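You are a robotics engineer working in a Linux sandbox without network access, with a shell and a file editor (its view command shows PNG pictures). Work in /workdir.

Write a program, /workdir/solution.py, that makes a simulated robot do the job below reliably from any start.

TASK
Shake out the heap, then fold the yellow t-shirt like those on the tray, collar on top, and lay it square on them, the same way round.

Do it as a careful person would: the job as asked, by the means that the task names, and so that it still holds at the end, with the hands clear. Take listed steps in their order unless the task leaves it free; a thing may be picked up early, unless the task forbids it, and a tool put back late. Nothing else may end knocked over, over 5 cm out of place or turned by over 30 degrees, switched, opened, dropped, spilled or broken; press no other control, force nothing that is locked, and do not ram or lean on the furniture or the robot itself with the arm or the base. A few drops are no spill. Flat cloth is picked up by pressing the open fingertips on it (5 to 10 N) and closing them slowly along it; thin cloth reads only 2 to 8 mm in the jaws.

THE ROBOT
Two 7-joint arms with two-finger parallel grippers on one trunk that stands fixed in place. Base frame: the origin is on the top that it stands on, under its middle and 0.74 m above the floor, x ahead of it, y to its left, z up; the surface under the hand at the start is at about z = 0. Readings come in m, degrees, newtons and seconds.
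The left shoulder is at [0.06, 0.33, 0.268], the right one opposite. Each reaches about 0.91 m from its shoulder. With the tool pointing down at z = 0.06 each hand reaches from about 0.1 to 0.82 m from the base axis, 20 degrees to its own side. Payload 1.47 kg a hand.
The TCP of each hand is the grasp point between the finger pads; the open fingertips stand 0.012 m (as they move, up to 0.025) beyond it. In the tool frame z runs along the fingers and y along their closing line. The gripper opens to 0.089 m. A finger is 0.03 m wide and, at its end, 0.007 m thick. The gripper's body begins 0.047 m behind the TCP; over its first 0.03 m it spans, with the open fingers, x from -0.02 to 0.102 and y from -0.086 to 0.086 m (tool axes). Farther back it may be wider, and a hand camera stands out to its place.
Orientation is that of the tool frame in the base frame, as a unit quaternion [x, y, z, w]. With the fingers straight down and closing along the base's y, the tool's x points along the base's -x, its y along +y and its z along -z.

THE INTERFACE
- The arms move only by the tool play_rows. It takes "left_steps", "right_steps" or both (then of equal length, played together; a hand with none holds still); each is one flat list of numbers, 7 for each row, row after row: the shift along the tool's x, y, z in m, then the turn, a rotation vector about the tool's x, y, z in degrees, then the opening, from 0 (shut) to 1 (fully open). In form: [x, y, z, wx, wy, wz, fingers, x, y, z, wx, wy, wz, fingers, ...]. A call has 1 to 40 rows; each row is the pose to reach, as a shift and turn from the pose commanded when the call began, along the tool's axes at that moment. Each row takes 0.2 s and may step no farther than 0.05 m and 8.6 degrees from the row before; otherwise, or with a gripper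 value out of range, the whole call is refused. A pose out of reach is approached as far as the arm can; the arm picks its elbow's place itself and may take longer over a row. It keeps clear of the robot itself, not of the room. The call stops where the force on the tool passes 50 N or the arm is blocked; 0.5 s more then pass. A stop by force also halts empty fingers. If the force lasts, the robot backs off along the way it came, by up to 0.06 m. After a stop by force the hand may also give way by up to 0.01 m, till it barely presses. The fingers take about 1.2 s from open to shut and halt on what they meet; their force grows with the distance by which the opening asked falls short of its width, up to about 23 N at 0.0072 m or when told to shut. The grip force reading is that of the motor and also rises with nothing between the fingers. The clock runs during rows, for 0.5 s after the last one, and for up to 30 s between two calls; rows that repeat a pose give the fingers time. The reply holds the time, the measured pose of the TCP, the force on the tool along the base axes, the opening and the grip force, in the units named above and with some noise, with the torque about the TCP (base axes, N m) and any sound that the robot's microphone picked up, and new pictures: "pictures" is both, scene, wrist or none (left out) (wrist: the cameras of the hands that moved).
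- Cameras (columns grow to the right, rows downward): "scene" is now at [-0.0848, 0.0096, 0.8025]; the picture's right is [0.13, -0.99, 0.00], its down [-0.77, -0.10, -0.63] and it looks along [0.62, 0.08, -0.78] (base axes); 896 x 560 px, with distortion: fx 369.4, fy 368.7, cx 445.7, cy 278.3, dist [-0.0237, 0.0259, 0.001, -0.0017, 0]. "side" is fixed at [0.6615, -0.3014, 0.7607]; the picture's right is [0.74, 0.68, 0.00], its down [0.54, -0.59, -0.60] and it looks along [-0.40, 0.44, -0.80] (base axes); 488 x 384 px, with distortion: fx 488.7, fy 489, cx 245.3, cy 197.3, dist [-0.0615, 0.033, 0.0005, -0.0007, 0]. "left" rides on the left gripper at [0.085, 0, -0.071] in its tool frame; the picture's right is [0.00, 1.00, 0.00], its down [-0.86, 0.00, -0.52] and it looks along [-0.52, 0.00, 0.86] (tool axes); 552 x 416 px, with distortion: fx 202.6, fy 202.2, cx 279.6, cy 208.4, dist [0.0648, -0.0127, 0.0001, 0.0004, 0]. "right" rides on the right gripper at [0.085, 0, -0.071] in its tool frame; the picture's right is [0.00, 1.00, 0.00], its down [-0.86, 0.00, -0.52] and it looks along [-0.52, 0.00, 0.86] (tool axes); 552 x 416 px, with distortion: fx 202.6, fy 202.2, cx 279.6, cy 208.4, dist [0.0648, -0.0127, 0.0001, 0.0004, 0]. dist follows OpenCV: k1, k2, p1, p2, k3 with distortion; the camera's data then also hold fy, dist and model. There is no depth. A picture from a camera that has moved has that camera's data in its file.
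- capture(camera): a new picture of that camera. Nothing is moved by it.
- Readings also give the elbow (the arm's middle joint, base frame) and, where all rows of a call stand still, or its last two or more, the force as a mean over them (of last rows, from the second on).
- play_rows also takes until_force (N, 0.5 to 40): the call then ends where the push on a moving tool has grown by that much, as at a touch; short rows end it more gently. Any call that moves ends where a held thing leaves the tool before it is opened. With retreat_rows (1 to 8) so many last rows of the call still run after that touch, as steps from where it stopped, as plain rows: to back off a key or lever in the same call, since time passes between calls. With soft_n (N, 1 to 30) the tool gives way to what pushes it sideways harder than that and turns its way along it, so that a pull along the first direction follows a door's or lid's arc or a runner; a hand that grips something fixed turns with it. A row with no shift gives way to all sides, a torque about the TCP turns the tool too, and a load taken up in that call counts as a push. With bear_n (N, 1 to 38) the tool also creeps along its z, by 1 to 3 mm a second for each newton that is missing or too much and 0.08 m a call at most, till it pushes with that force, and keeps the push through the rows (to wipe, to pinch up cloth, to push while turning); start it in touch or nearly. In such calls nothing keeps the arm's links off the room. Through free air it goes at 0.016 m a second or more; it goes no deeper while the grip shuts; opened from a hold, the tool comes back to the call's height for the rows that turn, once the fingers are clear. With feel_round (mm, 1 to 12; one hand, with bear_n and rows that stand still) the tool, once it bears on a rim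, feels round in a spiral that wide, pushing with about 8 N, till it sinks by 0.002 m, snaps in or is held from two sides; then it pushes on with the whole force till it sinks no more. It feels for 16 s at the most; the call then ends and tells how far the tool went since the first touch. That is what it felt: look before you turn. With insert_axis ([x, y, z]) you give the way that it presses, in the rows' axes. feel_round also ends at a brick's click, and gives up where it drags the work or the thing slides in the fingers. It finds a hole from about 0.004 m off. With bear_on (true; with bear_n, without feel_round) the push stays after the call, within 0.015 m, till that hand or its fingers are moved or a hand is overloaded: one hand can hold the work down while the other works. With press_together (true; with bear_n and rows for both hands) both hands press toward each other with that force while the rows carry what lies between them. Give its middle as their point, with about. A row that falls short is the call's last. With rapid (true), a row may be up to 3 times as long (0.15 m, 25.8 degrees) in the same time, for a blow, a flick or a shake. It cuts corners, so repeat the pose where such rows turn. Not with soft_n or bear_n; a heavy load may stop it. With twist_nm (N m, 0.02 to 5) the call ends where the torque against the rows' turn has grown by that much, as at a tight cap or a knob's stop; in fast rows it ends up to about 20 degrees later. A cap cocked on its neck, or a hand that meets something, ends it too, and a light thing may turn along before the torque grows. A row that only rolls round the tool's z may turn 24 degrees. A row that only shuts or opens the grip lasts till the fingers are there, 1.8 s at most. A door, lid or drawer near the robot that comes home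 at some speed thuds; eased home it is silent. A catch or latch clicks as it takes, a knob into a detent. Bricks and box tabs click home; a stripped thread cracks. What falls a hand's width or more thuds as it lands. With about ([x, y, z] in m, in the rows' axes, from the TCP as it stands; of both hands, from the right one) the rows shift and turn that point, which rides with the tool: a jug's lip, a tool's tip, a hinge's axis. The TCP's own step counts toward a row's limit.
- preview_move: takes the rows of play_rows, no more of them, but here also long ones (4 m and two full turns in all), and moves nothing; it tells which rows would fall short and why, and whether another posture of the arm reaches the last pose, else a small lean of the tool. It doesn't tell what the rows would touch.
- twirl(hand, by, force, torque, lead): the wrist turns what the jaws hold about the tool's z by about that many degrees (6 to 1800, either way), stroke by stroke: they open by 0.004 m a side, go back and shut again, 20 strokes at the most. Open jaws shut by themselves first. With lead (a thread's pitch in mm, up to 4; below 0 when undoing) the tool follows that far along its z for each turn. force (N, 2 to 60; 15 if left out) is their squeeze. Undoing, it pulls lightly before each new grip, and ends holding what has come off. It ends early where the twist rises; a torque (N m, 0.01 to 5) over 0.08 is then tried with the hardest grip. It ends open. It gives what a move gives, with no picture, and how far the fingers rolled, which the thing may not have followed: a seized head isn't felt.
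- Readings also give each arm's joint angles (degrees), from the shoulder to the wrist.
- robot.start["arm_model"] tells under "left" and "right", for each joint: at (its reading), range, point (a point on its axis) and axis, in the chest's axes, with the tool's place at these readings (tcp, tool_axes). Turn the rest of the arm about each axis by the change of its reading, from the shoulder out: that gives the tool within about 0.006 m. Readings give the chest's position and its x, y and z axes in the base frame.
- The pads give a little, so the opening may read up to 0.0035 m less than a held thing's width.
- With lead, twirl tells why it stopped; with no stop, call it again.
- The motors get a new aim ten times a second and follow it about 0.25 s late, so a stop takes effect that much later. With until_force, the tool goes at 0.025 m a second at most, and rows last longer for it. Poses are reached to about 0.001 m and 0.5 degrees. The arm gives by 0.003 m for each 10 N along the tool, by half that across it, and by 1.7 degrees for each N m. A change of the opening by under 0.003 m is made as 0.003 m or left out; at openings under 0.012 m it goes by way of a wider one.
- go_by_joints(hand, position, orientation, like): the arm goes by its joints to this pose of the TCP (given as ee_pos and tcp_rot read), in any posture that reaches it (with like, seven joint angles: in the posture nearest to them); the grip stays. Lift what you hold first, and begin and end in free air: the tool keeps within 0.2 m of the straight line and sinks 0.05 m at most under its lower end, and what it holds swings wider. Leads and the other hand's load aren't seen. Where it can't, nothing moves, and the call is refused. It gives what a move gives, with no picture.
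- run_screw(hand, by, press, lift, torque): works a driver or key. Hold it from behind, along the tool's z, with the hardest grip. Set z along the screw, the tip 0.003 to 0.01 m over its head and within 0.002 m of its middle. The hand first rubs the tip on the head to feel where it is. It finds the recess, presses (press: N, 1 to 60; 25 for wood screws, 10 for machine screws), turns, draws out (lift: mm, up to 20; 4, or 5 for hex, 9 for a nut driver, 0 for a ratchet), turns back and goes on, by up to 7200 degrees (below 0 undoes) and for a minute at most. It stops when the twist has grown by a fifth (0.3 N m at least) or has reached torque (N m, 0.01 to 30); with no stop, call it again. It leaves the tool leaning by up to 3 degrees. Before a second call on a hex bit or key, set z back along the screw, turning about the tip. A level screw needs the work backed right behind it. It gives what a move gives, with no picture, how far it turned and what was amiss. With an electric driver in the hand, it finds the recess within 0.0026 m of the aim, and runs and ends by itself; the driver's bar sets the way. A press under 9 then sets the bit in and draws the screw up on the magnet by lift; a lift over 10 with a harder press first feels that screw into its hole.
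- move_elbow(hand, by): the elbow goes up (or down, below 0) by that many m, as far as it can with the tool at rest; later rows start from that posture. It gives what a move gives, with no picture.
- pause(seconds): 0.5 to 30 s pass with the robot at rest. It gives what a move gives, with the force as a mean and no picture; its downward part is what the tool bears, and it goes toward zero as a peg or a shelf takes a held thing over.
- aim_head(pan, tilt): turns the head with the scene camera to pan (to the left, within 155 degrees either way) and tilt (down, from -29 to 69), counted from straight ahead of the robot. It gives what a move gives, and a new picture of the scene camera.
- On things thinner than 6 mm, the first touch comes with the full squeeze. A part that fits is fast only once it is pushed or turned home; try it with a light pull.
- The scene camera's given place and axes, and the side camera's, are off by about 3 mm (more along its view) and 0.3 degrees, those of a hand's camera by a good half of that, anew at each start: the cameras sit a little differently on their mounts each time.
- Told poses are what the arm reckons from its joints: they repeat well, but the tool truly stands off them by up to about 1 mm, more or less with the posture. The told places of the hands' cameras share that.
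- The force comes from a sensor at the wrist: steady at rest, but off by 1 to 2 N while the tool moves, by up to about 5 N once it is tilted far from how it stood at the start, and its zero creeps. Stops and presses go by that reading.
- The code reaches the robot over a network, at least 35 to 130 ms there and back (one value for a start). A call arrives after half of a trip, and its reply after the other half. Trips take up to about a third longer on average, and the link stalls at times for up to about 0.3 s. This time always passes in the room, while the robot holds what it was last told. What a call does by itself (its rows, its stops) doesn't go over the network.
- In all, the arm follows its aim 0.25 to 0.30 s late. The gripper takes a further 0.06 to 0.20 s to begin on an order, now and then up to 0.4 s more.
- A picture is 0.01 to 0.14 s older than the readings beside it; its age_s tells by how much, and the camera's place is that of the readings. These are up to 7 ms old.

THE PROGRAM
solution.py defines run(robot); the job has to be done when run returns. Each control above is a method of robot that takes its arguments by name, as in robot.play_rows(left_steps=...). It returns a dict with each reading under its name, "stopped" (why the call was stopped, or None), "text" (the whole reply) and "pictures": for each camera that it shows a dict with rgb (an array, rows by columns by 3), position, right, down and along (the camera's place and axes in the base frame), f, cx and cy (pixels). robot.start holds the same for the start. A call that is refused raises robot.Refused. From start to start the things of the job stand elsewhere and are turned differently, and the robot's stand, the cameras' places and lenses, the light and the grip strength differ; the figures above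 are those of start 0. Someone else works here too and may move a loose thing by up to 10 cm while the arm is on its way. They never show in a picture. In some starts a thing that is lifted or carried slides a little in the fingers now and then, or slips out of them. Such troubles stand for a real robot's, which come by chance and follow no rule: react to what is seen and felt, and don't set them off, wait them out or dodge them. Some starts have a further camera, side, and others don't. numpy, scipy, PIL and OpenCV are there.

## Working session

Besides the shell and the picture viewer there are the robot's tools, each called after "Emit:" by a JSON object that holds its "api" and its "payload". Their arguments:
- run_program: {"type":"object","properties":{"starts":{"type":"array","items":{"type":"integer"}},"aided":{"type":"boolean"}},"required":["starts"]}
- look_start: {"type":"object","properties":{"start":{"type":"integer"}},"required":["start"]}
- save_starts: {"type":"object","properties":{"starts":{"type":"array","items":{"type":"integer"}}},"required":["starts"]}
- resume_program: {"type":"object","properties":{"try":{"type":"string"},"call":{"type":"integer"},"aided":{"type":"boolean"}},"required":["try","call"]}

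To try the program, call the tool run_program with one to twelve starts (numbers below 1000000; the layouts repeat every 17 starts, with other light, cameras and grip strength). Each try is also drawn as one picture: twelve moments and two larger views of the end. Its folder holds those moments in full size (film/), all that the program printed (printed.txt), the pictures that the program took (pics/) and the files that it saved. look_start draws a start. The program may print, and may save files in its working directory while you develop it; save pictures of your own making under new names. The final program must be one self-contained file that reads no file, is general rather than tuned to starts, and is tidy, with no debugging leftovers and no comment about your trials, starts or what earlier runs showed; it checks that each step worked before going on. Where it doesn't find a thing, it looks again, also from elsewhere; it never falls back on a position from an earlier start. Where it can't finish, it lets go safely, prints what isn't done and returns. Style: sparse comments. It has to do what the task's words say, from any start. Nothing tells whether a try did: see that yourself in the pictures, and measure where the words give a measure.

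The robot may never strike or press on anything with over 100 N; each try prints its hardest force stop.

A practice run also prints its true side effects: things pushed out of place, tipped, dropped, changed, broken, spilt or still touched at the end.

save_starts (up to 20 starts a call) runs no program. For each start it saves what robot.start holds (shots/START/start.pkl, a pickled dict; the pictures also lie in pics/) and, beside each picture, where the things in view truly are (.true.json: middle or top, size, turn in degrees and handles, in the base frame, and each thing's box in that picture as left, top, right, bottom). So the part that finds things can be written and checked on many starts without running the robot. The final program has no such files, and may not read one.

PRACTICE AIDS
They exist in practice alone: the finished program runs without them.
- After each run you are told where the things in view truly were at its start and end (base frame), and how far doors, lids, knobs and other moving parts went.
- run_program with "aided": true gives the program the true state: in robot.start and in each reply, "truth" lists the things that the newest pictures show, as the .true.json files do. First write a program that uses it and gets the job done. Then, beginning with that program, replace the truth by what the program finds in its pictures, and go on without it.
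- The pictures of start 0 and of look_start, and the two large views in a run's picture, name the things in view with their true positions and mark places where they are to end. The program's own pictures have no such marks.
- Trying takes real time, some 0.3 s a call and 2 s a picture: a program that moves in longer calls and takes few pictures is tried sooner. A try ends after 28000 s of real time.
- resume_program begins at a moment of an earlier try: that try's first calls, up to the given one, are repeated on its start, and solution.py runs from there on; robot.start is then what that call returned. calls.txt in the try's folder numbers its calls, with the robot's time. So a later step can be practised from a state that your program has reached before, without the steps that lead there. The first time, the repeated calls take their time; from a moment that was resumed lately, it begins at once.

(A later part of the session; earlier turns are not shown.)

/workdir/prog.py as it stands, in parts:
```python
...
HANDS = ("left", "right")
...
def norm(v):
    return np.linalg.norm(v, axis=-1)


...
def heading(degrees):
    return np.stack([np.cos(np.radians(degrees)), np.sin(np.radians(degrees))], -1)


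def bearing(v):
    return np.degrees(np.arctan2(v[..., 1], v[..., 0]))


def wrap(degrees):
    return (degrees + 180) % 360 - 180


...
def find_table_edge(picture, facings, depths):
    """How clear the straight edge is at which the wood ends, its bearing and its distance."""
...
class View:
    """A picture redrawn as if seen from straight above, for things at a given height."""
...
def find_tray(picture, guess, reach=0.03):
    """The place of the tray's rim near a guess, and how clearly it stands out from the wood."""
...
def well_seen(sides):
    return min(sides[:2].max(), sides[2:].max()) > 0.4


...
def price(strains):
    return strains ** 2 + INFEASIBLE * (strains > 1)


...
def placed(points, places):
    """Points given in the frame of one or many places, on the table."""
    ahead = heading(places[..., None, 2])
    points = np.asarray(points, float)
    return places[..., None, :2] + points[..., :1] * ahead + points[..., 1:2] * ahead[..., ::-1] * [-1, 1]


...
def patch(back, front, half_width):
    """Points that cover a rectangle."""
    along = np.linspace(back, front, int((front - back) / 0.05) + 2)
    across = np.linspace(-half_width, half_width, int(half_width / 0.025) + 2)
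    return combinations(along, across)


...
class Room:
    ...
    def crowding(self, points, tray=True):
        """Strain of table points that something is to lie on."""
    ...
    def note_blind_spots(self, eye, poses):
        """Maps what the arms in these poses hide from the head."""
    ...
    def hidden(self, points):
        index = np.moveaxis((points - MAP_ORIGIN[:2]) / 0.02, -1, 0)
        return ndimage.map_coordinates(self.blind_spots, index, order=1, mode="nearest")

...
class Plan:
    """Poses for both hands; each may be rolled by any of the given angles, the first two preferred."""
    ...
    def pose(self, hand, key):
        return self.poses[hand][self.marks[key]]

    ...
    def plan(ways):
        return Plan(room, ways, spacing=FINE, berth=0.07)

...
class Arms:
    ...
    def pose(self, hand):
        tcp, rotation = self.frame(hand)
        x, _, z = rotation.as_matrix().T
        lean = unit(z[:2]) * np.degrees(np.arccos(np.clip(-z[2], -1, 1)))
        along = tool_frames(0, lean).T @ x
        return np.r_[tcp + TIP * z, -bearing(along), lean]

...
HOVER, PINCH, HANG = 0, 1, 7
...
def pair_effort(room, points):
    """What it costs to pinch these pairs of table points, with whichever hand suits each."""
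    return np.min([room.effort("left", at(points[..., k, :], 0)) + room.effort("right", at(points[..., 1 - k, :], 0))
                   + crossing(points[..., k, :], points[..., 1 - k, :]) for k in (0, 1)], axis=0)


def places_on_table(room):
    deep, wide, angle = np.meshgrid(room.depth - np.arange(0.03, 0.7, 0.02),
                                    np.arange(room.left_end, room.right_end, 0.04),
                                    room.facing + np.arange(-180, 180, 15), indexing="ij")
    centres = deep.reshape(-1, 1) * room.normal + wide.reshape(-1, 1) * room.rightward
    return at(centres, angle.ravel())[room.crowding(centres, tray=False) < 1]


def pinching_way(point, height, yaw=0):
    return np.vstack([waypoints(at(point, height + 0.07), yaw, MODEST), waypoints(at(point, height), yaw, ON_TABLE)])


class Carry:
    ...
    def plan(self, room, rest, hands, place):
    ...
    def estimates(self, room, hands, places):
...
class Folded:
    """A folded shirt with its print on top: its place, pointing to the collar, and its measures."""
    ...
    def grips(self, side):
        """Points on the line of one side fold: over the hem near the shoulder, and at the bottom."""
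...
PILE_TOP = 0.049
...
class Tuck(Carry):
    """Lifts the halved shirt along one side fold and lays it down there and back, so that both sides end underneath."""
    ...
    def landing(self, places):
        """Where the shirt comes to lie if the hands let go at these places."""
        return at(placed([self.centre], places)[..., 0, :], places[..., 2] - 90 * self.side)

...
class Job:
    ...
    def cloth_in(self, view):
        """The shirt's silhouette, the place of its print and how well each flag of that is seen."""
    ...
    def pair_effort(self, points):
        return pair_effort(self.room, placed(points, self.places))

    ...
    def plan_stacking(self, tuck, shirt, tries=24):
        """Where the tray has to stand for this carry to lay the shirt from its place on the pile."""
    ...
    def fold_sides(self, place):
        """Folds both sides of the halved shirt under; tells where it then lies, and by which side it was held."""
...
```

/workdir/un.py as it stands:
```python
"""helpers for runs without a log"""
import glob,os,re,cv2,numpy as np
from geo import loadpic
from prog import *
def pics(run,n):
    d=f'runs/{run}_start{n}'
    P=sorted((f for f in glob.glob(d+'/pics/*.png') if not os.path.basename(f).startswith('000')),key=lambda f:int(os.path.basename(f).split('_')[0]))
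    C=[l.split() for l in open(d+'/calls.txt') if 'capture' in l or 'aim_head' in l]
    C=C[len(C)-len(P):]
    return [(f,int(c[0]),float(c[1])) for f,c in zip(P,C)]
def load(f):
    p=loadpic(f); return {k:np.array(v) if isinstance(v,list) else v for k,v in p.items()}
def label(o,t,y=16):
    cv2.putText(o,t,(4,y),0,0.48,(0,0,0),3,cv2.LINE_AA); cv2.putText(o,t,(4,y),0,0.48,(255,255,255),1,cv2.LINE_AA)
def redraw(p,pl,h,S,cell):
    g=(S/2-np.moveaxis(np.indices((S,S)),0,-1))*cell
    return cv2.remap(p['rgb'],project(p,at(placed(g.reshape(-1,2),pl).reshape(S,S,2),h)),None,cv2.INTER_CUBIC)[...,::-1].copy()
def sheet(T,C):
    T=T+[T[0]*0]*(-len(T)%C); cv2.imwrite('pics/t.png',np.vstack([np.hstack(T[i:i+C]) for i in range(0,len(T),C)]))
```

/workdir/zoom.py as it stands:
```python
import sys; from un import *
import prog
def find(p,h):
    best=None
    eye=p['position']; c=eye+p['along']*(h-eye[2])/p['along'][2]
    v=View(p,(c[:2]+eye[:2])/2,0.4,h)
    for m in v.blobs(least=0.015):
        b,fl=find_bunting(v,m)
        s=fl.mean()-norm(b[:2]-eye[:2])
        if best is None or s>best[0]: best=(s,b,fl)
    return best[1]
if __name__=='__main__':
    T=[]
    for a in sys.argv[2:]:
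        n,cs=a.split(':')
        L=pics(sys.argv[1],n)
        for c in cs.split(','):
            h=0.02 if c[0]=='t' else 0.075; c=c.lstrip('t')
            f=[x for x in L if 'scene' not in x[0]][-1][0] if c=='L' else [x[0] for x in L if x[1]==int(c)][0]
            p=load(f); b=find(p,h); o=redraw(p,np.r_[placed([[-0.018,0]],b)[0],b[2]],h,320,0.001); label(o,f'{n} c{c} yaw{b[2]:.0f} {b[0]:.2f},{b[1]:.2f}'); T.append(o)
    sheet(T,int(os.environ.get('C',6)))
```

View /workdir/pics/t.png

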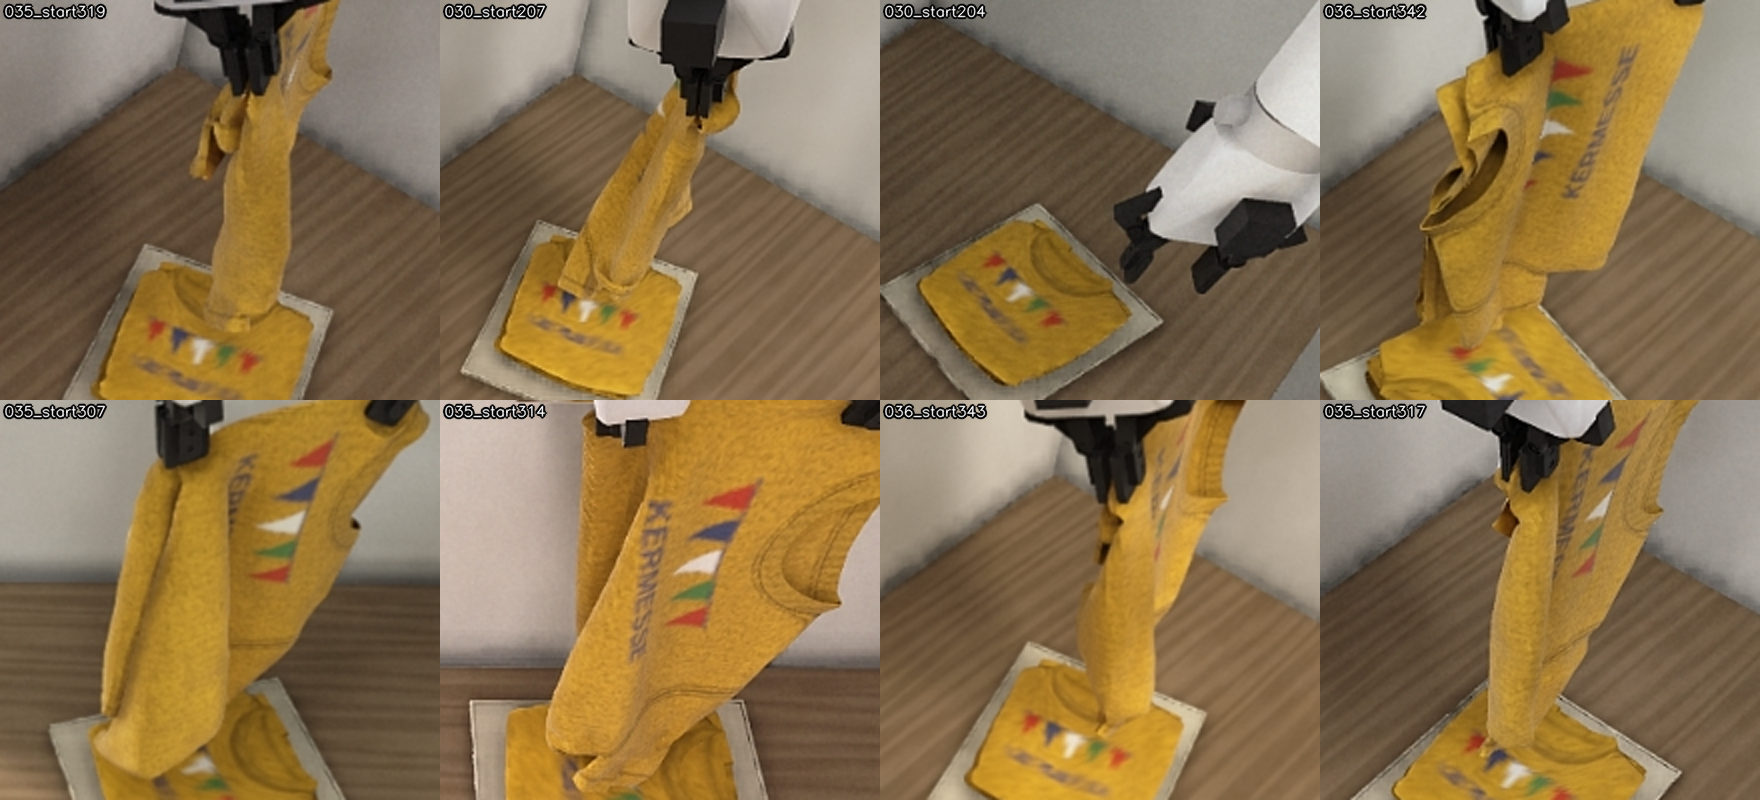

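```bash
cd /workdir && python3 - <<'E'
import pickle,numpy as np,cv2
from un import *
R=pickle.load(open('/tmp/tucks.pkl','rb'))
T=[]
f=lambda v:'cl%4.0f pin(%3.0f,%3.0f) rel(%3.0f,%3.0f) w%.0f'%tuple(v[[0,1,2,3,4,7]])
for r in sorted([r for r in R if not r['pile']],key=lambda r:(int(r['n'].split(':')[1])%17 not in (8,16,5),-r['cr'])):
    o=r['im'].copy(); mv=r['to'][:2]-r['pts'].mean(0); L=int(r['n'].split(':')[1])%17
    label(o,'%s L%d %.0f>%.0f'%(r['n'][1:],L,r['col'],wrap(r['col2']))); label(o,'cr%.1f mv%.0f d%.2f s%d'%(r['cr'],r['side']*wrap(bearing(mv)-r['col']),norm(mv),r['side']),184); T.append(o)
    if L in (8,16,5): print(r['n'],L,r['side'],r['pts'].round(2).tolist(),r['to'].round(2),'B',f(r['bo']),'| S',f(r['sh']))
sheet(T,10)
E
```

```text
030:220 16 1 [[0.18, -0.06], [0.32, -0.13]] [ 2.4000e-01  5.0000e-02 -1.3425e+02] B cl -25 pin( 11, -5) rel( 22,-10) w6 | S cl  -0 pin(  0,  0) rel(  9,  8) w6
036:348 8 1 [[0.2, -0.06], [0.33, -0.14]] [ 2.8000e-01  5.0000e-02 -1.1975e+02] B cl -25 pin(-11,  5) rel(  0,  0) w6 | S cl  25 pin( -1,  1) rel( -4,-11) w7
026:22 5 1 [[0.39, -0.1], [0.49, -0.01]] [  0.44   0.09 -15.25] B cl -30 pin(-10,  7) rel(  0,  0) w6 | S cl  30 pin(-11, -6) rel(-21,-12) w6
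030:220 16 1 [[0.19, -0.04], [0.32, -0.12]] [ 2.4000e-01  5.0000e-02 -1.3425e+02] B cl -25 pin( 11, -4) rel( 22,-11) w6 | S cl   1 pin( -1,  0) rel(  9,  8) w8
026:22 5 1 [[0.22, -0.08], [0.34, -0.15]] [ 3.0000e-01  5.0000e-02 -1.0525e+02] B cl -30 pin(  0,  0) rel(  5, 11) w6 | S cl  30 pin(-11, -5) rel(-11, -6) w6
035:314 8 1 [[0.29, -0.12], [0.42, -0.03]] [  0.4    0.09 -14.5 ] B cl  24 pin(  0,  0) rel( 11,  5) w7 | S cl -25 pin( 10, -5) rel(  0,  0) w6
026:22 5 1 [[0.22, -0.09], [0.32, -0.19]] [ 2.6000e-01  5.0000e-02 -1.2025e+02] B cl   0 pin( 12, -0) rel( 21,-12) w7 | S cl  30 pin(  0,  0) rel(  0,  0) w5
035:311 5 -1 [[0.37, -0.07], [0.24, -0.15]] [  0.44   0.09 -15.  ] B cl   0 pin(-12,  0) rel(  9, -9) w8 | S cl   0 pin(-12,  1) rel(-12,  0) w7
027:25 8 1 [[0.18, -0.05], [0.32, -0.13]] [ 2.800e-01  5.000e-02 -1.045e+02] B cl  -0 pin( 23, -1) rel(  8,  8) w4 | S cl -25 pin( 11, -4) rel(-20,-14) w4
030:212 8 1 [[0.18, -0.05], [0.32, -0.13]] [ 2.8000e-01  5.0000e-02 -1.0475e+02] B cl   0 pin( 24, -0) rel( -0, 12) w7 | S cl -25 pin( 11, -5) rel(-20,-15) w6
030:212 8 1 [[0.18, -0.04], [0.33, -0.12]] [ 2.8000e-01  5.0000e-02 -1.0475e+02] B cl  -0 pin( 24, -0) rel(  0, 11) w7 | S cl -24 pin( 11, -4) rel(-20,-15) w7
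036:345 5 -1 [[0.22, 0.03], [0.34, 0.14]] [2.5000e-01 1.3000e-01 1.6525e+02] B cl  -0 pin( 12,  0) rel( 21, 12) w7 | S cl  -0 pin(  0, -0) rel(  0, -0) w6
036:356 16 1 [[0.18, -0.04], [0.32, -0.12]] [ 2.4e-01  1.3e-01 -1.8e+02] B cl  -0 pin( 12, -0) rel( 21, 12) w7 | S cl  -0 pin(  0,  0) rel(  8,  8) w8
027:22 5 1 [[0.24, -0.06], [0.34, -0.17]] [ 2.4000e-01 -7.0000e-02 -1.0525e+02] B cl  -0 pin( 12, -0) rel( 21,-12) w6 | S cl  -0 pin(  0,  0) rel(  0,  0) w4
027:22 5 -1 [[0.2, 0.05], [0.31, 0.16]] [  0.26   0.17 149.75] B cl   0 pin( 12, -0) rel( 24, -0) w5 | S cl   0 pin(  0, -0) rel(  0, -0) w6
```

View /workdir/pics/t.png

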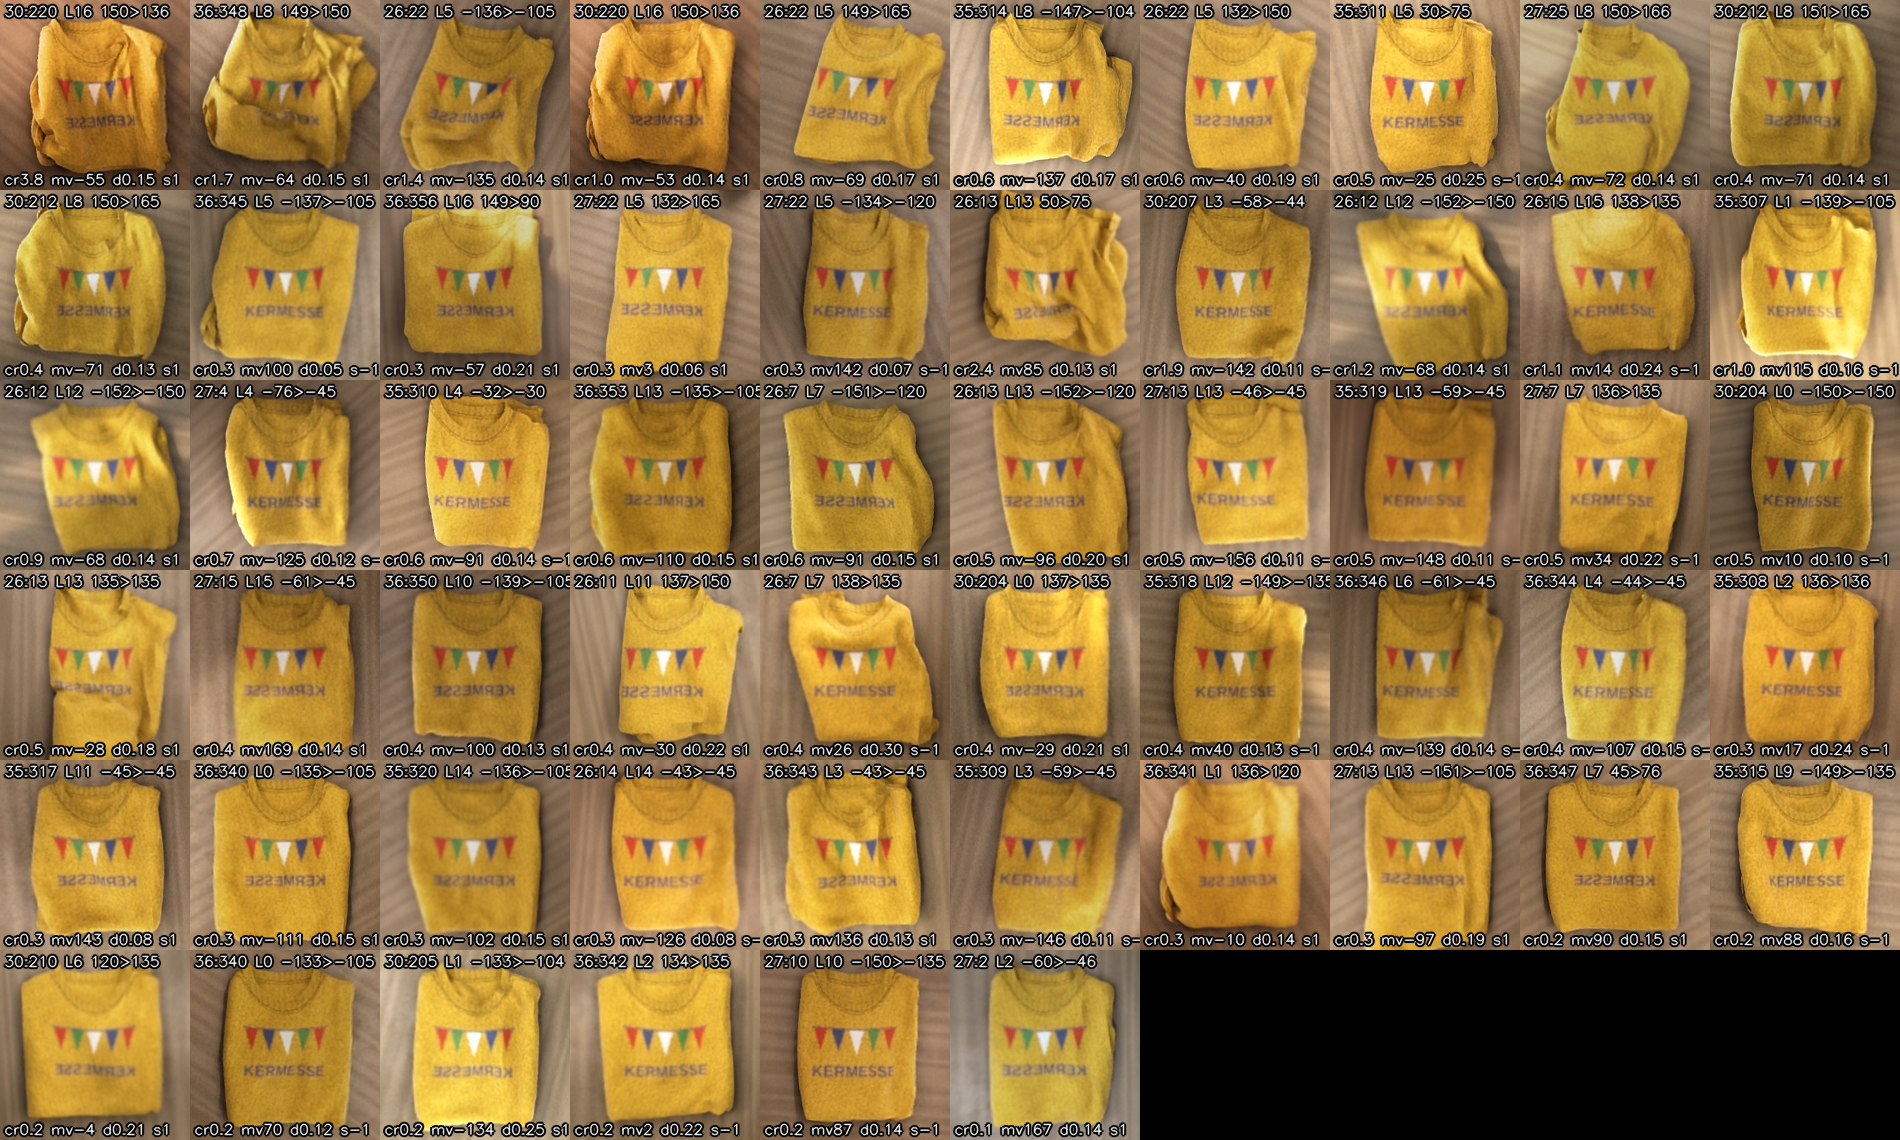

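```bash
cd /workdir && cat > t_tight.py <<'E'
import sys,time,prog; from un import *
from zoom import find
prog.log=lambda *a:None
def job(run,n,tray=None):
    d=f'runs/{run}_start{n}/pics/'; L=pics(run,n)
    class Rb: start={'chest position':[0,0,0.268],'pictures':{'scene':load(d+'000_scene.png')},'t':0}
    j=Job(Rb()); room=j.room; P=[load(x[0]) for x in L[:3]]
    right, front = (max(find_table_edge(p, [room.facing - turn], depths) for p in P) for turn, depths in ((90, (0.6, 1.3)), (180, (0.55 - room.depth, 1.0 - room.depth))))
    room.right_end = right[2] if right[0] > 0.05 else room.right_end
    room.front = -front[2] if front[0] > 0.05 else room.front
    room.note_blind_spots(np.array(P[-1]["position"]), j.arms.rest); j.places=places_on_table(room)
    for x in L[3:6]:
        if 'scene' in x[0]: break
        p=load(x[0])
        try: t,s=find_tray(p,find(p,0.045))
        except Exception: continue
        if well_seen(s): room.tray=t
    j.top=np.zeros(3); j.L=L; return j
def shirt(j,c,h):
    p=load([x[0] for x in j.L if x[1]==c][0]); b=find(p,h); v=View(p,b,0.4,h); j.expected=b[:2]
    r,b,f=j.cloth_in(v); return Folded(r,b)
def describe(ch):
    if ch is None: return 'None'
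    c=ch.carry; col=bearing(c.points[0]-c.points[1]); col2=ch.place[2]-90*c.side; s=''
    for h in ch.hands:
        a,b=ch.plan.pose(h,PINCH),ch.plan.pose(h,-2); fr=lambda v,k:(round(v@heading(k)),round(c.side*(v@heading(k+90))))
        s+=f' {h[0]} cl{wrap((a[3]-col)*2)/2:.0f} pin{fr(a[4:6],col)} rel{fr(b[4:6],col2)}'
    return f'side{c.side:+.0f} cost{ch.cost:.1f} plan{ch.plan.cost:.0f} land{c.landing(ch.place).round(2)}'+s
class Stop(Exception): pass
if __name__=='__main__':
  for a in sys.argv[1:]:
    run,n,cs=a.split(':'); j=job(run,n); print(n,'facing',j.room.facing,'depth',round(j.room.depth,3),'tray',j.room.tray.round(2))
    for c in cs.split(','):
        sh=shirt(j,int(c),0.01); j.look_at_folded=lambda *a:sh; t=time.time()
        def perf(ch,*a): print('  ',c,sh.place.round(2),describe(ch),'%.0fs'%(time.time()-t),flush=True); raise Stop
        j.perform=perf
        try: j.fold_sides(sh.place)
        except Stop: pass
        except Setback as e: print('  ',c,e)
E
python3 t_tight.py 037:1002:118 037:1011:99,340 > /tmp/a.txt & python3 t_tight.py 037:1011:555,729 037:1009:88 > /tmp/b.txt; wait; cat /tmp/a.txt /tmp/b.txt
```

```text
1002 facing 0.5 depth 0.518 tray [-0.06 -0.55 11.15]
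   118 [2.9000e-01 2.0000e-02 1.5038e+02] side+1 cost7.7 plan89 land[ 2.700e-01  1.500e-01 -2.095e+02] l cl0 pin(0, 0) rel(0, -12) r cl-25 pin(11, -5) rel(11, -5) 27s
1011 facing 0.5 depth 0.53 tray [-0.05 -0.62 -2.9 ]
   99 [  0.28   0.   149.22] side-1 cost8.5 plan138 land[2.700e-01 6.000e-02 1.205e+02] l cl25 pin(11, -5) rel(0, 0) r cl-25 pin(0, 0) rel(11, 5) 28s
   340 [ 2.7000e-01 -1.0000e-02  1.5812e+02] side-1 cost5.9 plan136 land[  0.28   0.14 105.5 ] l cl25 pin(0, 0) rel(-5, -11) r cl25 pin(0, 0) rel(0, 0) 20s
1011 facing 0.5 depth 0.53 tray [-0.05 -0.62 -2.9 ]
   555 [2.9000e-01 1.0000e-02 1.4926e+02] side-1 cost6.0 plan139 land[2.600e-01 9.000e-02 1.055e+02] l cl-25 pin(0, 0) rel(0, 0) r cl-25 pin(11, 5) rel(11, -4) 25s
   729 [  0.28   0.   150.19] side-1 cost6.1 plan142 land[2.600e-01 9.000e-02 1.055e+02] l cl25 pin(11, -5) rel(4, -11) r cl-25 pin(0, 0) rel(11, -4) 21s
1009 facing 45.25 depth 0.534 tray [ 0.35 -0.41 33.91]
   88 [ 3.4000e-01 -7.0000e-02  2.9978e+02] side+1 cost0.4 plan16 land[  0.34   0.07 -44.75] r cl0 pin(-12, 0) rel(-12, 0) l cl0 pin(0, 0) rel(-8, 8) 4s
```

```bash
cd /workdir && cat > t_scan.py <<'E'
from t_tight import *
run,n,c=sys.argv[1].split(':'); j=job(run,n); room=j.room; rest=j.arms.rest
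P=j.places; foot=patch(-0.125,0.125,0.18)
tight=room.crowding(placed(foot,P)).max(-1); hid=room.hidden(placed(foot,P)).mean(-1)
ok=(tight<1)&(np.abs(P[:,1])<0.3)
sel=np.flatnonzero(ok); print(len(sel),'places; yaws',np.unique(wrap(P[sel,2]).round()))
out=[]
for k in sel:
    pl=P[k]
    if not 60<wrap(pl[2]-0)%360<200: continue
    # halving release: hands at the fold, side by side
    hp=placed([[-0.105,0.15],[-0.105,-0.15]],pl)
    e=pair_effort(room,hp[None])[0]
    if e>4: continue
    cs=[]
    for side in (1,-1):
        pts=placed([[0.018+0.045,side*0.105],[-0.102,side*0.105]],pl)
        cs.append(min(Plan(room,{h:pinching_way(p,0.01,pl[2]) for h,p in zip(hs,pts)},{h:[0,180] for h in HANDS}).cost for hs in (HANDS,HANDS[::-1])))
    out.append(np.r_[pl,tight[k],hid[k],e,cs])
out=np.array(out); np.set_printoptions(suppress=True,linewidth=150)
g=out[out[:,6:].min(1)<200]; print(len(out),len(g))
print(g[np.argsort(g[:,6:].min(1)/10+g[:,5]+g[:,3]**2+25*g[:,4])][:40].round(2))
E
python3 t_scan.py 037:1011:99
```

```text
1240 places; yaws [-180. -164. -150. -134. -120. -104.  -90.  -74.  -60.  -44.  -30.  -14.
    0.   16.   30.   46.   60.   76.   90.  106.  120.  136.  150.  166.]
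517 499
[[   0.28    0.05 -164.5     0.      0.      0.07    2.28    0.77]
 [   0.28   -0.07  165.5     0.      0.      0.07    0.8     2.09]
 [   0.26    0.05 -164.5     0.      0.      0.08    1.17    0.83]
 [   0.28   -0.03  165.5     0.      0.      0.07    0.91    2.54]
 [   0.26   -0.03  165.5     0.      0.      0.08    0.87    1.18]
 [   0.24    0.05 -164.5     0.      0.      0.08    0.79    0.77]
 [   0.26   -0.07  165.5     0.      0.      0.08    1.04    1.59]
 [   0.24   -0.03  165.5     0.      0.      0.1     0.95    0.8 ]
 [   0.24   -0.07  165.5     0.      0.      0.08    1.45    1.04]
 [   0.3    -0.07  165.5     0.      0.      0.11    0.84    2.34]
 [   0.3    -0.03  165.5     0.      0.      0.11    0.86    2.64]
 [   0.3     0.05 -164.5     0.      0.      0.11    2.43    0.85]
 [   0.28    0.01 -164.5     0.      0.      0.08    2.75    1.22]
 [   0.26   -0.03 -179.5     0.      0.      0.13    0.74    1.09]
 [   0.28    0.09 -164.5     0.      0.      0.07    2.03    1.32]
 [   0.26    0.01 -179.5     0.      0.      0.14    0.74    0.72]
 [   0.26    0.01 -164.5     0.      0.      0.09    1.29    1.5 ]
 [   0.3     0.09 -164.5     0.      0.      0.11    2.3     1.12]
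 [   0.3     0.01 -164.5     0.      0.      0.11    3.      1.14]
 [   0.28    0.05 -179.5     0.      0.      0.09    1.86    1.33]
 [   0.28   -0.03 -179.5     0.      0.      0.11    1.25    1.35]
 [   0.26    0.01  165.5     0.      0.      0.11    1.51    1.32]
 [   0.28    0.01  150.5     0.      0.      0.12    1.23  406.05]
 [   0.28    0.01 -179.5     0.      0.      0.12    1.22    1.23]
 [   0.28   -0.03  150.5     0.      0.      0.12    1.22  405.94]
 [   0.3     0.01  165.5     0.      0.      0.11    1.34    7.8 ]
 [   0.26    0.09 -164.5     0.07    0.      0.08    1.65    7.05]
 [   0.28    0.01  165.5     0.      0.      0.08    1.73    3.01]
 [   0.28   -0.03 -164.5     0.      0.      0.09  206.26    1.67]
 [   0.28   -0.07  150.5     0.      0.      0.15    1.1    23.47]
 [   0.3     0.05 -179.5     0.      0.      0.07    1.95    2.36]
 [   0.28    0.09  165.5     0.      0.      0.1     1.61  212.76]
 [   0.28    0.05  165.5     0.      0.      0.1     1.65  207.63]
 [   0.32   -0.07  165.5     0.      0.      0.14    1.32    3.39]
 [   0.32   -0.03  165.5     0.      0.      0.14    1.36    3.61]
 [   0.3    -0.07 -179.5     0.      0.      0.07    3.46    2.06]
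 [   0.24    0.09 -164.5     0.2     0.      0.1     1.37  204.24]
 [   0.3    -0.03 -179.5     0.      0.      0.07    2.26    2.04]
 [   0.28   -0.07 -164.5     0.      0.      0.11  212.59    1.63]
 [   0.32    0.09 -164.5     0.      0.      0.15    3.24    1.32]]
```

```bash
cd /workdir && cat > t_scan2.py <<'E'
from t_tight import *
np.set_printoptions(suppress=True,linewidth=150)
run,n,c=sys.argv[1].split(':'); j=job(run,n); room=j.room; rest=j.arms.rest; sh=shirt(j,int(c),0.01); side=int(sys.argv[2])
tuck=Tuck(sh.grips(side),sh.middle,wide=True); tuck.closings=[x[:1] for x in tuck.closings]
P=j.places; P=P[np.abs(wrap(P[:,2]-tuck.ahead))<110]
est=np.array([tuck.estimates(room,h,P) for h in tuck.assignments]); cov=placed(tuck.footprint,P); est+=price(room.crowding(cov).max(-1))+25*room.hidden(cov).mean(-1)
k=np.argsort(est.min(0)); k=k[est.min(0)[k]<6]; print(side,len(k),tuck.points.round(2).tolist())
hold=np.array([[0.005,-0.088*side],[0.005,0.088*side]]); t=time.time(); out=[]
for i in k[::max(1,len(k)//150)]:
    h=tuck.assignments[est[:,i].argmin()]; p=tuck.plan(room,rest,h,P[i])
    out.append(np.r_[tuck.landing(P[i]),est[:,i].min(),p.cost,i])
out=np.array(out); out[:,2]=wrap(out[:,2]); g=out[out[:,4]<200]; print(len(out),len(g),time.time()-t)
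for r in g[np.argsort(g[:,3]+g[:,4]/25)][:40:3]:
    pl=P[int(r[5])]; packet=tuck.landing(pl); t2=Tuck(placed(hold,pl),packet,onto=PILE_TOP); t2.closings=[x[:1] for x in t2.closings]
    ch=j.plan_stacking(t2,packet,12); print(r[:5].round(2),describe(ch),flush=True)
E
python3 t_scan2.py 037:1011:99 1 > /tmp/a.txt & python3 t_scan2.py 037:1011:99 -1 > /tmp/b.txt; wait; cat /tmp/a.txt /tmp/b.txt
```

```text
1 1098 [[0.19, -0.05], [0.32, -0.12]]
157 54 4.364799737930298
[  0.23   0.1  135.5    0.45  25.68] None
[  0.23   0.14 135.5    0.7   25.82] None
[  0.26   0.11 150.5    0.55  31.67] None
[  0.27   0.12 120.5    0.86  25.74] None
[ 0.25  0.08 90.5   0.97 26.32] None
[  0.28  -0.1  105.5    1.11  25.38] None
[  0.2    0.1  105.5    1.27  23.06] None
[ 0.31  0.   90.5   1.22 26.63] None
[  0.2   -0.05 150.5    1.4   24.78] None
[  0.25  -0.04 120.5    1.58  24.97] None
[ 0.33  0.16 90.5   1.56 30.46] side+1 cost6.1 plan28 land[   0.29   -0.16 -269.5 ] l cl0 pin(24, 0) rel(0, -12) r cl0 pin(12, 0) rel(0, 24)
[ 0.32 -0.13 60.5   1.94 28.61] None
[  0.22   0.18 105.5    2.4   21.79] None
[ 0.34 -0.2  90.5   2.3  28.59] None
-1 1136 [[0.29, 0.14], [0.43, 0.06]]
163 0 3.838326930999756
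```

```bash
cd /workdir && cat > t_scan3.py <<'E'
from t_tight import *
np.set_printoptions(suppress=True,linewidth=150)
run,n=sys.argv[1].split(':'); j=job(run,n); room=j.room; rest=j.arms.rest; side=int(sys.argv[2])
for pk in [(0.25,0.08,90),(0.26,0.16,90),(0.3,0.12,90),(0.3,0.2,90),(0.27,0.12,120),(0.28,0.16,105),(0.23,0.14,135),(0.26,0.11,150),(0.3,0.16,75),(0.3,0.16,60),(0.28,-0.2,90)]:
    pk=np.array(pk,float); pts=placed([[0.063,side*0.105],[-0.102,side*0.105]],pk)
    t2=Tuck(pts,pk,onto=PILE_TOP); t2.closings=[x[:1] for x in t2.closings]; t=time.time()
    pin=min(Plan(room,{h:pinching_way(p,0.01,pk[2]) for h,p in zip(hs,pts)},{h:[0,180] for h in HANDS}).cost for hs in (HANDS,HANDS[::-1]))
    a=j.plan_stacking(t2,pk,12); b=j.plan_stacking(t2,pk,80)
    print(pk,'pin%.0f'%pin,a is not None,describe(b),'%.0fs'%(time.time()-t),flush=True)
E
python3 t_scan3.py 037:1011 1 > /tmp/a.txt & python3 t_scan3.py 037:1011 -1 > /tmp/b.txt; wait; cat /tmp/a.txt /tmp/b.txt; grep -A14 "travel -0.055" runs/036_start356/log.txt | grep "carry\|^    [lr]" | cut -c1-110 | head -40 | grep carry
```

```text
[ 0.25  0.08 90.  ] pin608 False None 4s
[ 0.26  0.16 90.  ] pin609 False None 2s
[ 0.3   0.12 90.  ] pin407 False None 2s
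[ 0.3  0.2 90. ] pin207 False None 2s
[  0.27   0.12 120.  ] pin2 False side+1 cost8.4 plan20 land[   0.3    -0.21 -269.5 ] l cl0 pin(12, 0) rel(-12, 0) r cl0 pin(0, 0) rel(0, 24) 2s
[  0.28   0.16 105.  ] pin12 False side+1 cost8.7 plan26 land[   0.28   -0.17 -269.5 ] l cl0 pin(24, 0) rel(-8, -8) r cl0 pin(24, 0) rel(0, 24) 2s
[  0.23   0.14 135.  ] pin2 False side+1 cost8.5 plan11 land[   0.3    -0.21 -269.5 ] l cl0 pin(12, 0) rel(-12, 0) r cl0 pin(12, 0) rel(0, 24) 2s
[  0.26   0.11 150.  ] pin1 False side+1 cost10.9 plan9 land[   0.27   -0.22 -254.5 ] l cl0 pin(0, 0) rel(-12, 21) r cl0 pin(12, 0) rel(12, 21) 2s
[ 0.3   0.16 75.  ] pin205 False None 2s
[ 0.3   0.16 60.  ] pin6 True side+1 cost6.1 plan18 land[ 0.21 -0.14 60.5 ] l cl0 pin(-24, 0) rel(-21, 12) r cl0 pin(0, 0) rel(-21, -12) 1s
[ 0.28 -0.2  90.  ] pin813 False None 2s
[ 0.25  0.08 90.  ] pin1 True side-1 cost4.0 plan13 land[ 0.35 -0.25 90.5 ] l cl0 pin(0, 0) rel(0, 12) r cl0 pin(12, 0) rel(21, 12) 3s
[ 0.26  0.16 90.  ] pin1 True side-1 cost2.8 plan17 land[ 0.35 -0.17 90.5 ] l cl0 pin(0, 0) rel(-8, 8) r cl0 pin(12, 0) rel(21, 12) 1s
[ 0.3   0.12 90.  ] pin1 True side-1 cost3.5 plan20 land[ 0.35 -0.21 90.5 ] l cl0 pin(0, 0) rel(0, 12) r cl0 pin(12, 0) rel(21, 12) 1s
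[ 0.3  0.2 90. ] pin2 True side-1 cost2.5 plan16 land[ 0.31 -0.13 90.5 ] l cl0 pin(0, 0) rel(-8, 8) r cl0 pin(12, 0) rel(8, 8) 1s
[  0.27   0.12 120.  ] pin2 True side-1 cost4.4 plan23 land[  0.34  -0.19 105.5 ] l cl0 pin(0, 0) rel(-8, 8) r cl0 pin(12, 0) rel(12, 21) 1s
[  0.28   0.16 105.  ] pin1 True side-1 cost3.2 plan20 land[ 0.35 -0.17 90.5 ] l cl0 pin(0, 0) rel(-8, 8) r cl0 pin(12, 0) rel(21, 12) 1s
[  0.23   0.14 135.  ] pin3 True side-1 cost4.5 plan25 land[ 0.35 -0.21 90.5 ] l cl0 pin(12, 0) rel(0, 12) r cl0 pin(0, 0) rel(21, 12) 1s
[  0.26   0.11 150.  ] pin5 False None 3s
[ 0.3   0.16 75.  ] pin2 True side-1 cost3.1 plan18 land[ 0.33 -0.2  60.5 ] l cl0 pin(0, 0) rel(0, 12) r cl0 pin(12, 0) rel(8, -8) 1s
[ 0.3   0.16 60.  ] pin2 True side-1 cost4.0 plan31 land[ 0.33 -0.18 75.5 ] l cl0 pin(-12, 0) rel(-21, 12) r cl0 pin(0, 0) rel(12, 0) 1s
[ 0.28 -0.2  90.  ] pin2 False None 4s
carry ('left', 'right') from [[0.18, -0.04], [0.319, -0.123]] to [0.24, 0.13, -180.0] travel -0.055 cost 5.652
carry ('left', 'right') from [[0.227, 0.189], [0.229, 0.043]] to [0.21, -0.203, 178.743] travel -0.055 cost 3.
```

```bash
cd /workdir && python3 - <<'E'
import pickle,numpy as np,cv2
from un import *
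R=pickle.load(open('/tmp/tucks.pkl','rb'))
G={0:[],1:[]}
for a,r in zip(R,R[1:]):
    if r['pile'] and not a['pile'] and a['n']==r['n']:
        opp=int(a['side']!=r['side']); o=r['im'].copy(); p=a['im'][:,::-1].copy() if opp else a['im'].copy(); mv=r['to'][:2]-r['pts'].mean(0)
        label(p,'%s %s'%(r['n'][1:],'OPP' if opp else 'same')); label(o,'cr%.1f mv%.0f'%(r['cr'],r['side']*wrap(bearing(mv)-r['col'])),184); G[opp].append(np.hstack([p,o]))
print(len(G[0]),len(G[1]))
sheet(G[1],5)
E
diff <(grep -n "" src_035/i_job.py | cut -d: -f2- | sed -n '/def stack/,/def inspect/p') <(sed -n '/def stack/,/def inspect/p' src/i_job.py)
```

```text
33 6
7c7,8
<             options.append((1.5 * sleeve_hidden + 4 * (side == self.overlaid) - 2, tuck, self.pair_effort(hold) + leaves_room, stacking))
---
>             penalty = 1.5 * sleeve_hidden + 4 * (side == self.overlaid) - 2
>             options.append((penalty, tuck, self.pair_effort(hold) + leaves_room, stacking))
10c11
<         return choice.carry.landing(choice.place)
---
>         return choice.carry.landing(choice.place), choice.carry.side
12,13c13,14
<     def onto_pile(self, tucks, aim):
<         return cheapest(tuck.choose(self.room, self.arms.rest, tuck.release(aim)[None]) for tuck in tucks)
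---
>     def onto_pile(self, tuck, aim):
>         return tuck.choose(self.room, self.arms.rest, tuck.release(aim)[None])
15,16c16,17
<     def stack(self, place):
<         """Slides the tray to where both hands reach it and lays the folded shirt on the pile."""
---
>     def stack(self, place, side):
>         """Slides the tray to where both hands reach it and lays the folded shirt on the pile, held by the same side."""
19,20c20,22
<             sides = [side for side in (1, -1) if abs(packet.edge(side).mean() - 0.112) < 0.021 and np.ptp(packet.edge(side)) < 0.025]
<             if not (0.222 < packet.length < 0.264 and 0.16 < packet.width < 0.26 and sides):
---
>             edge, place = packet.edge(side), packet.place
>             if not (0.222 < packet.length < 0.264 and 0.16 < packet.width < 0.28
>                     and 0.091 < edge.mean() < 0.16 and np.ptp(edge) < 0.03):
22,24c24,25
<             place = packet.place
<             tucks = [Tuck(packet.grips(side), place, onto=PILE_TOP) for side in sides]
<             if self.onto_pile(tucks, self.room.tray):
---
>             tuck = Tuck(packet.grips(side), packet.middle, wide=edge.max() > 0.13, onto=PILE_TOP)
>             if self.onto_pile(tuck, self.room.tray):
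26c27
<                 choice = self.onto_pile(tucks, self.pile())
---
>                 choice = self.onto_pile(tuck, self.pile())
29,30c30,31
<                     return packet, choice.carry
<             choice = cheapest(self.plan_stacking(tuck, place) for tuck in tucks)
---
>                     return packet, tuck
>             choice = self.plan_stacking(tuck, place) or self.plan_stacking(tuck, place, tries=80)
33c34
<             self.slide_tray(choice.carry.landing(choice.place), outline(PACKET_HALF, place))
---
>             self.slide_tray(tuck.landing(choice.place), outline(PACKET_HALF, place))
```

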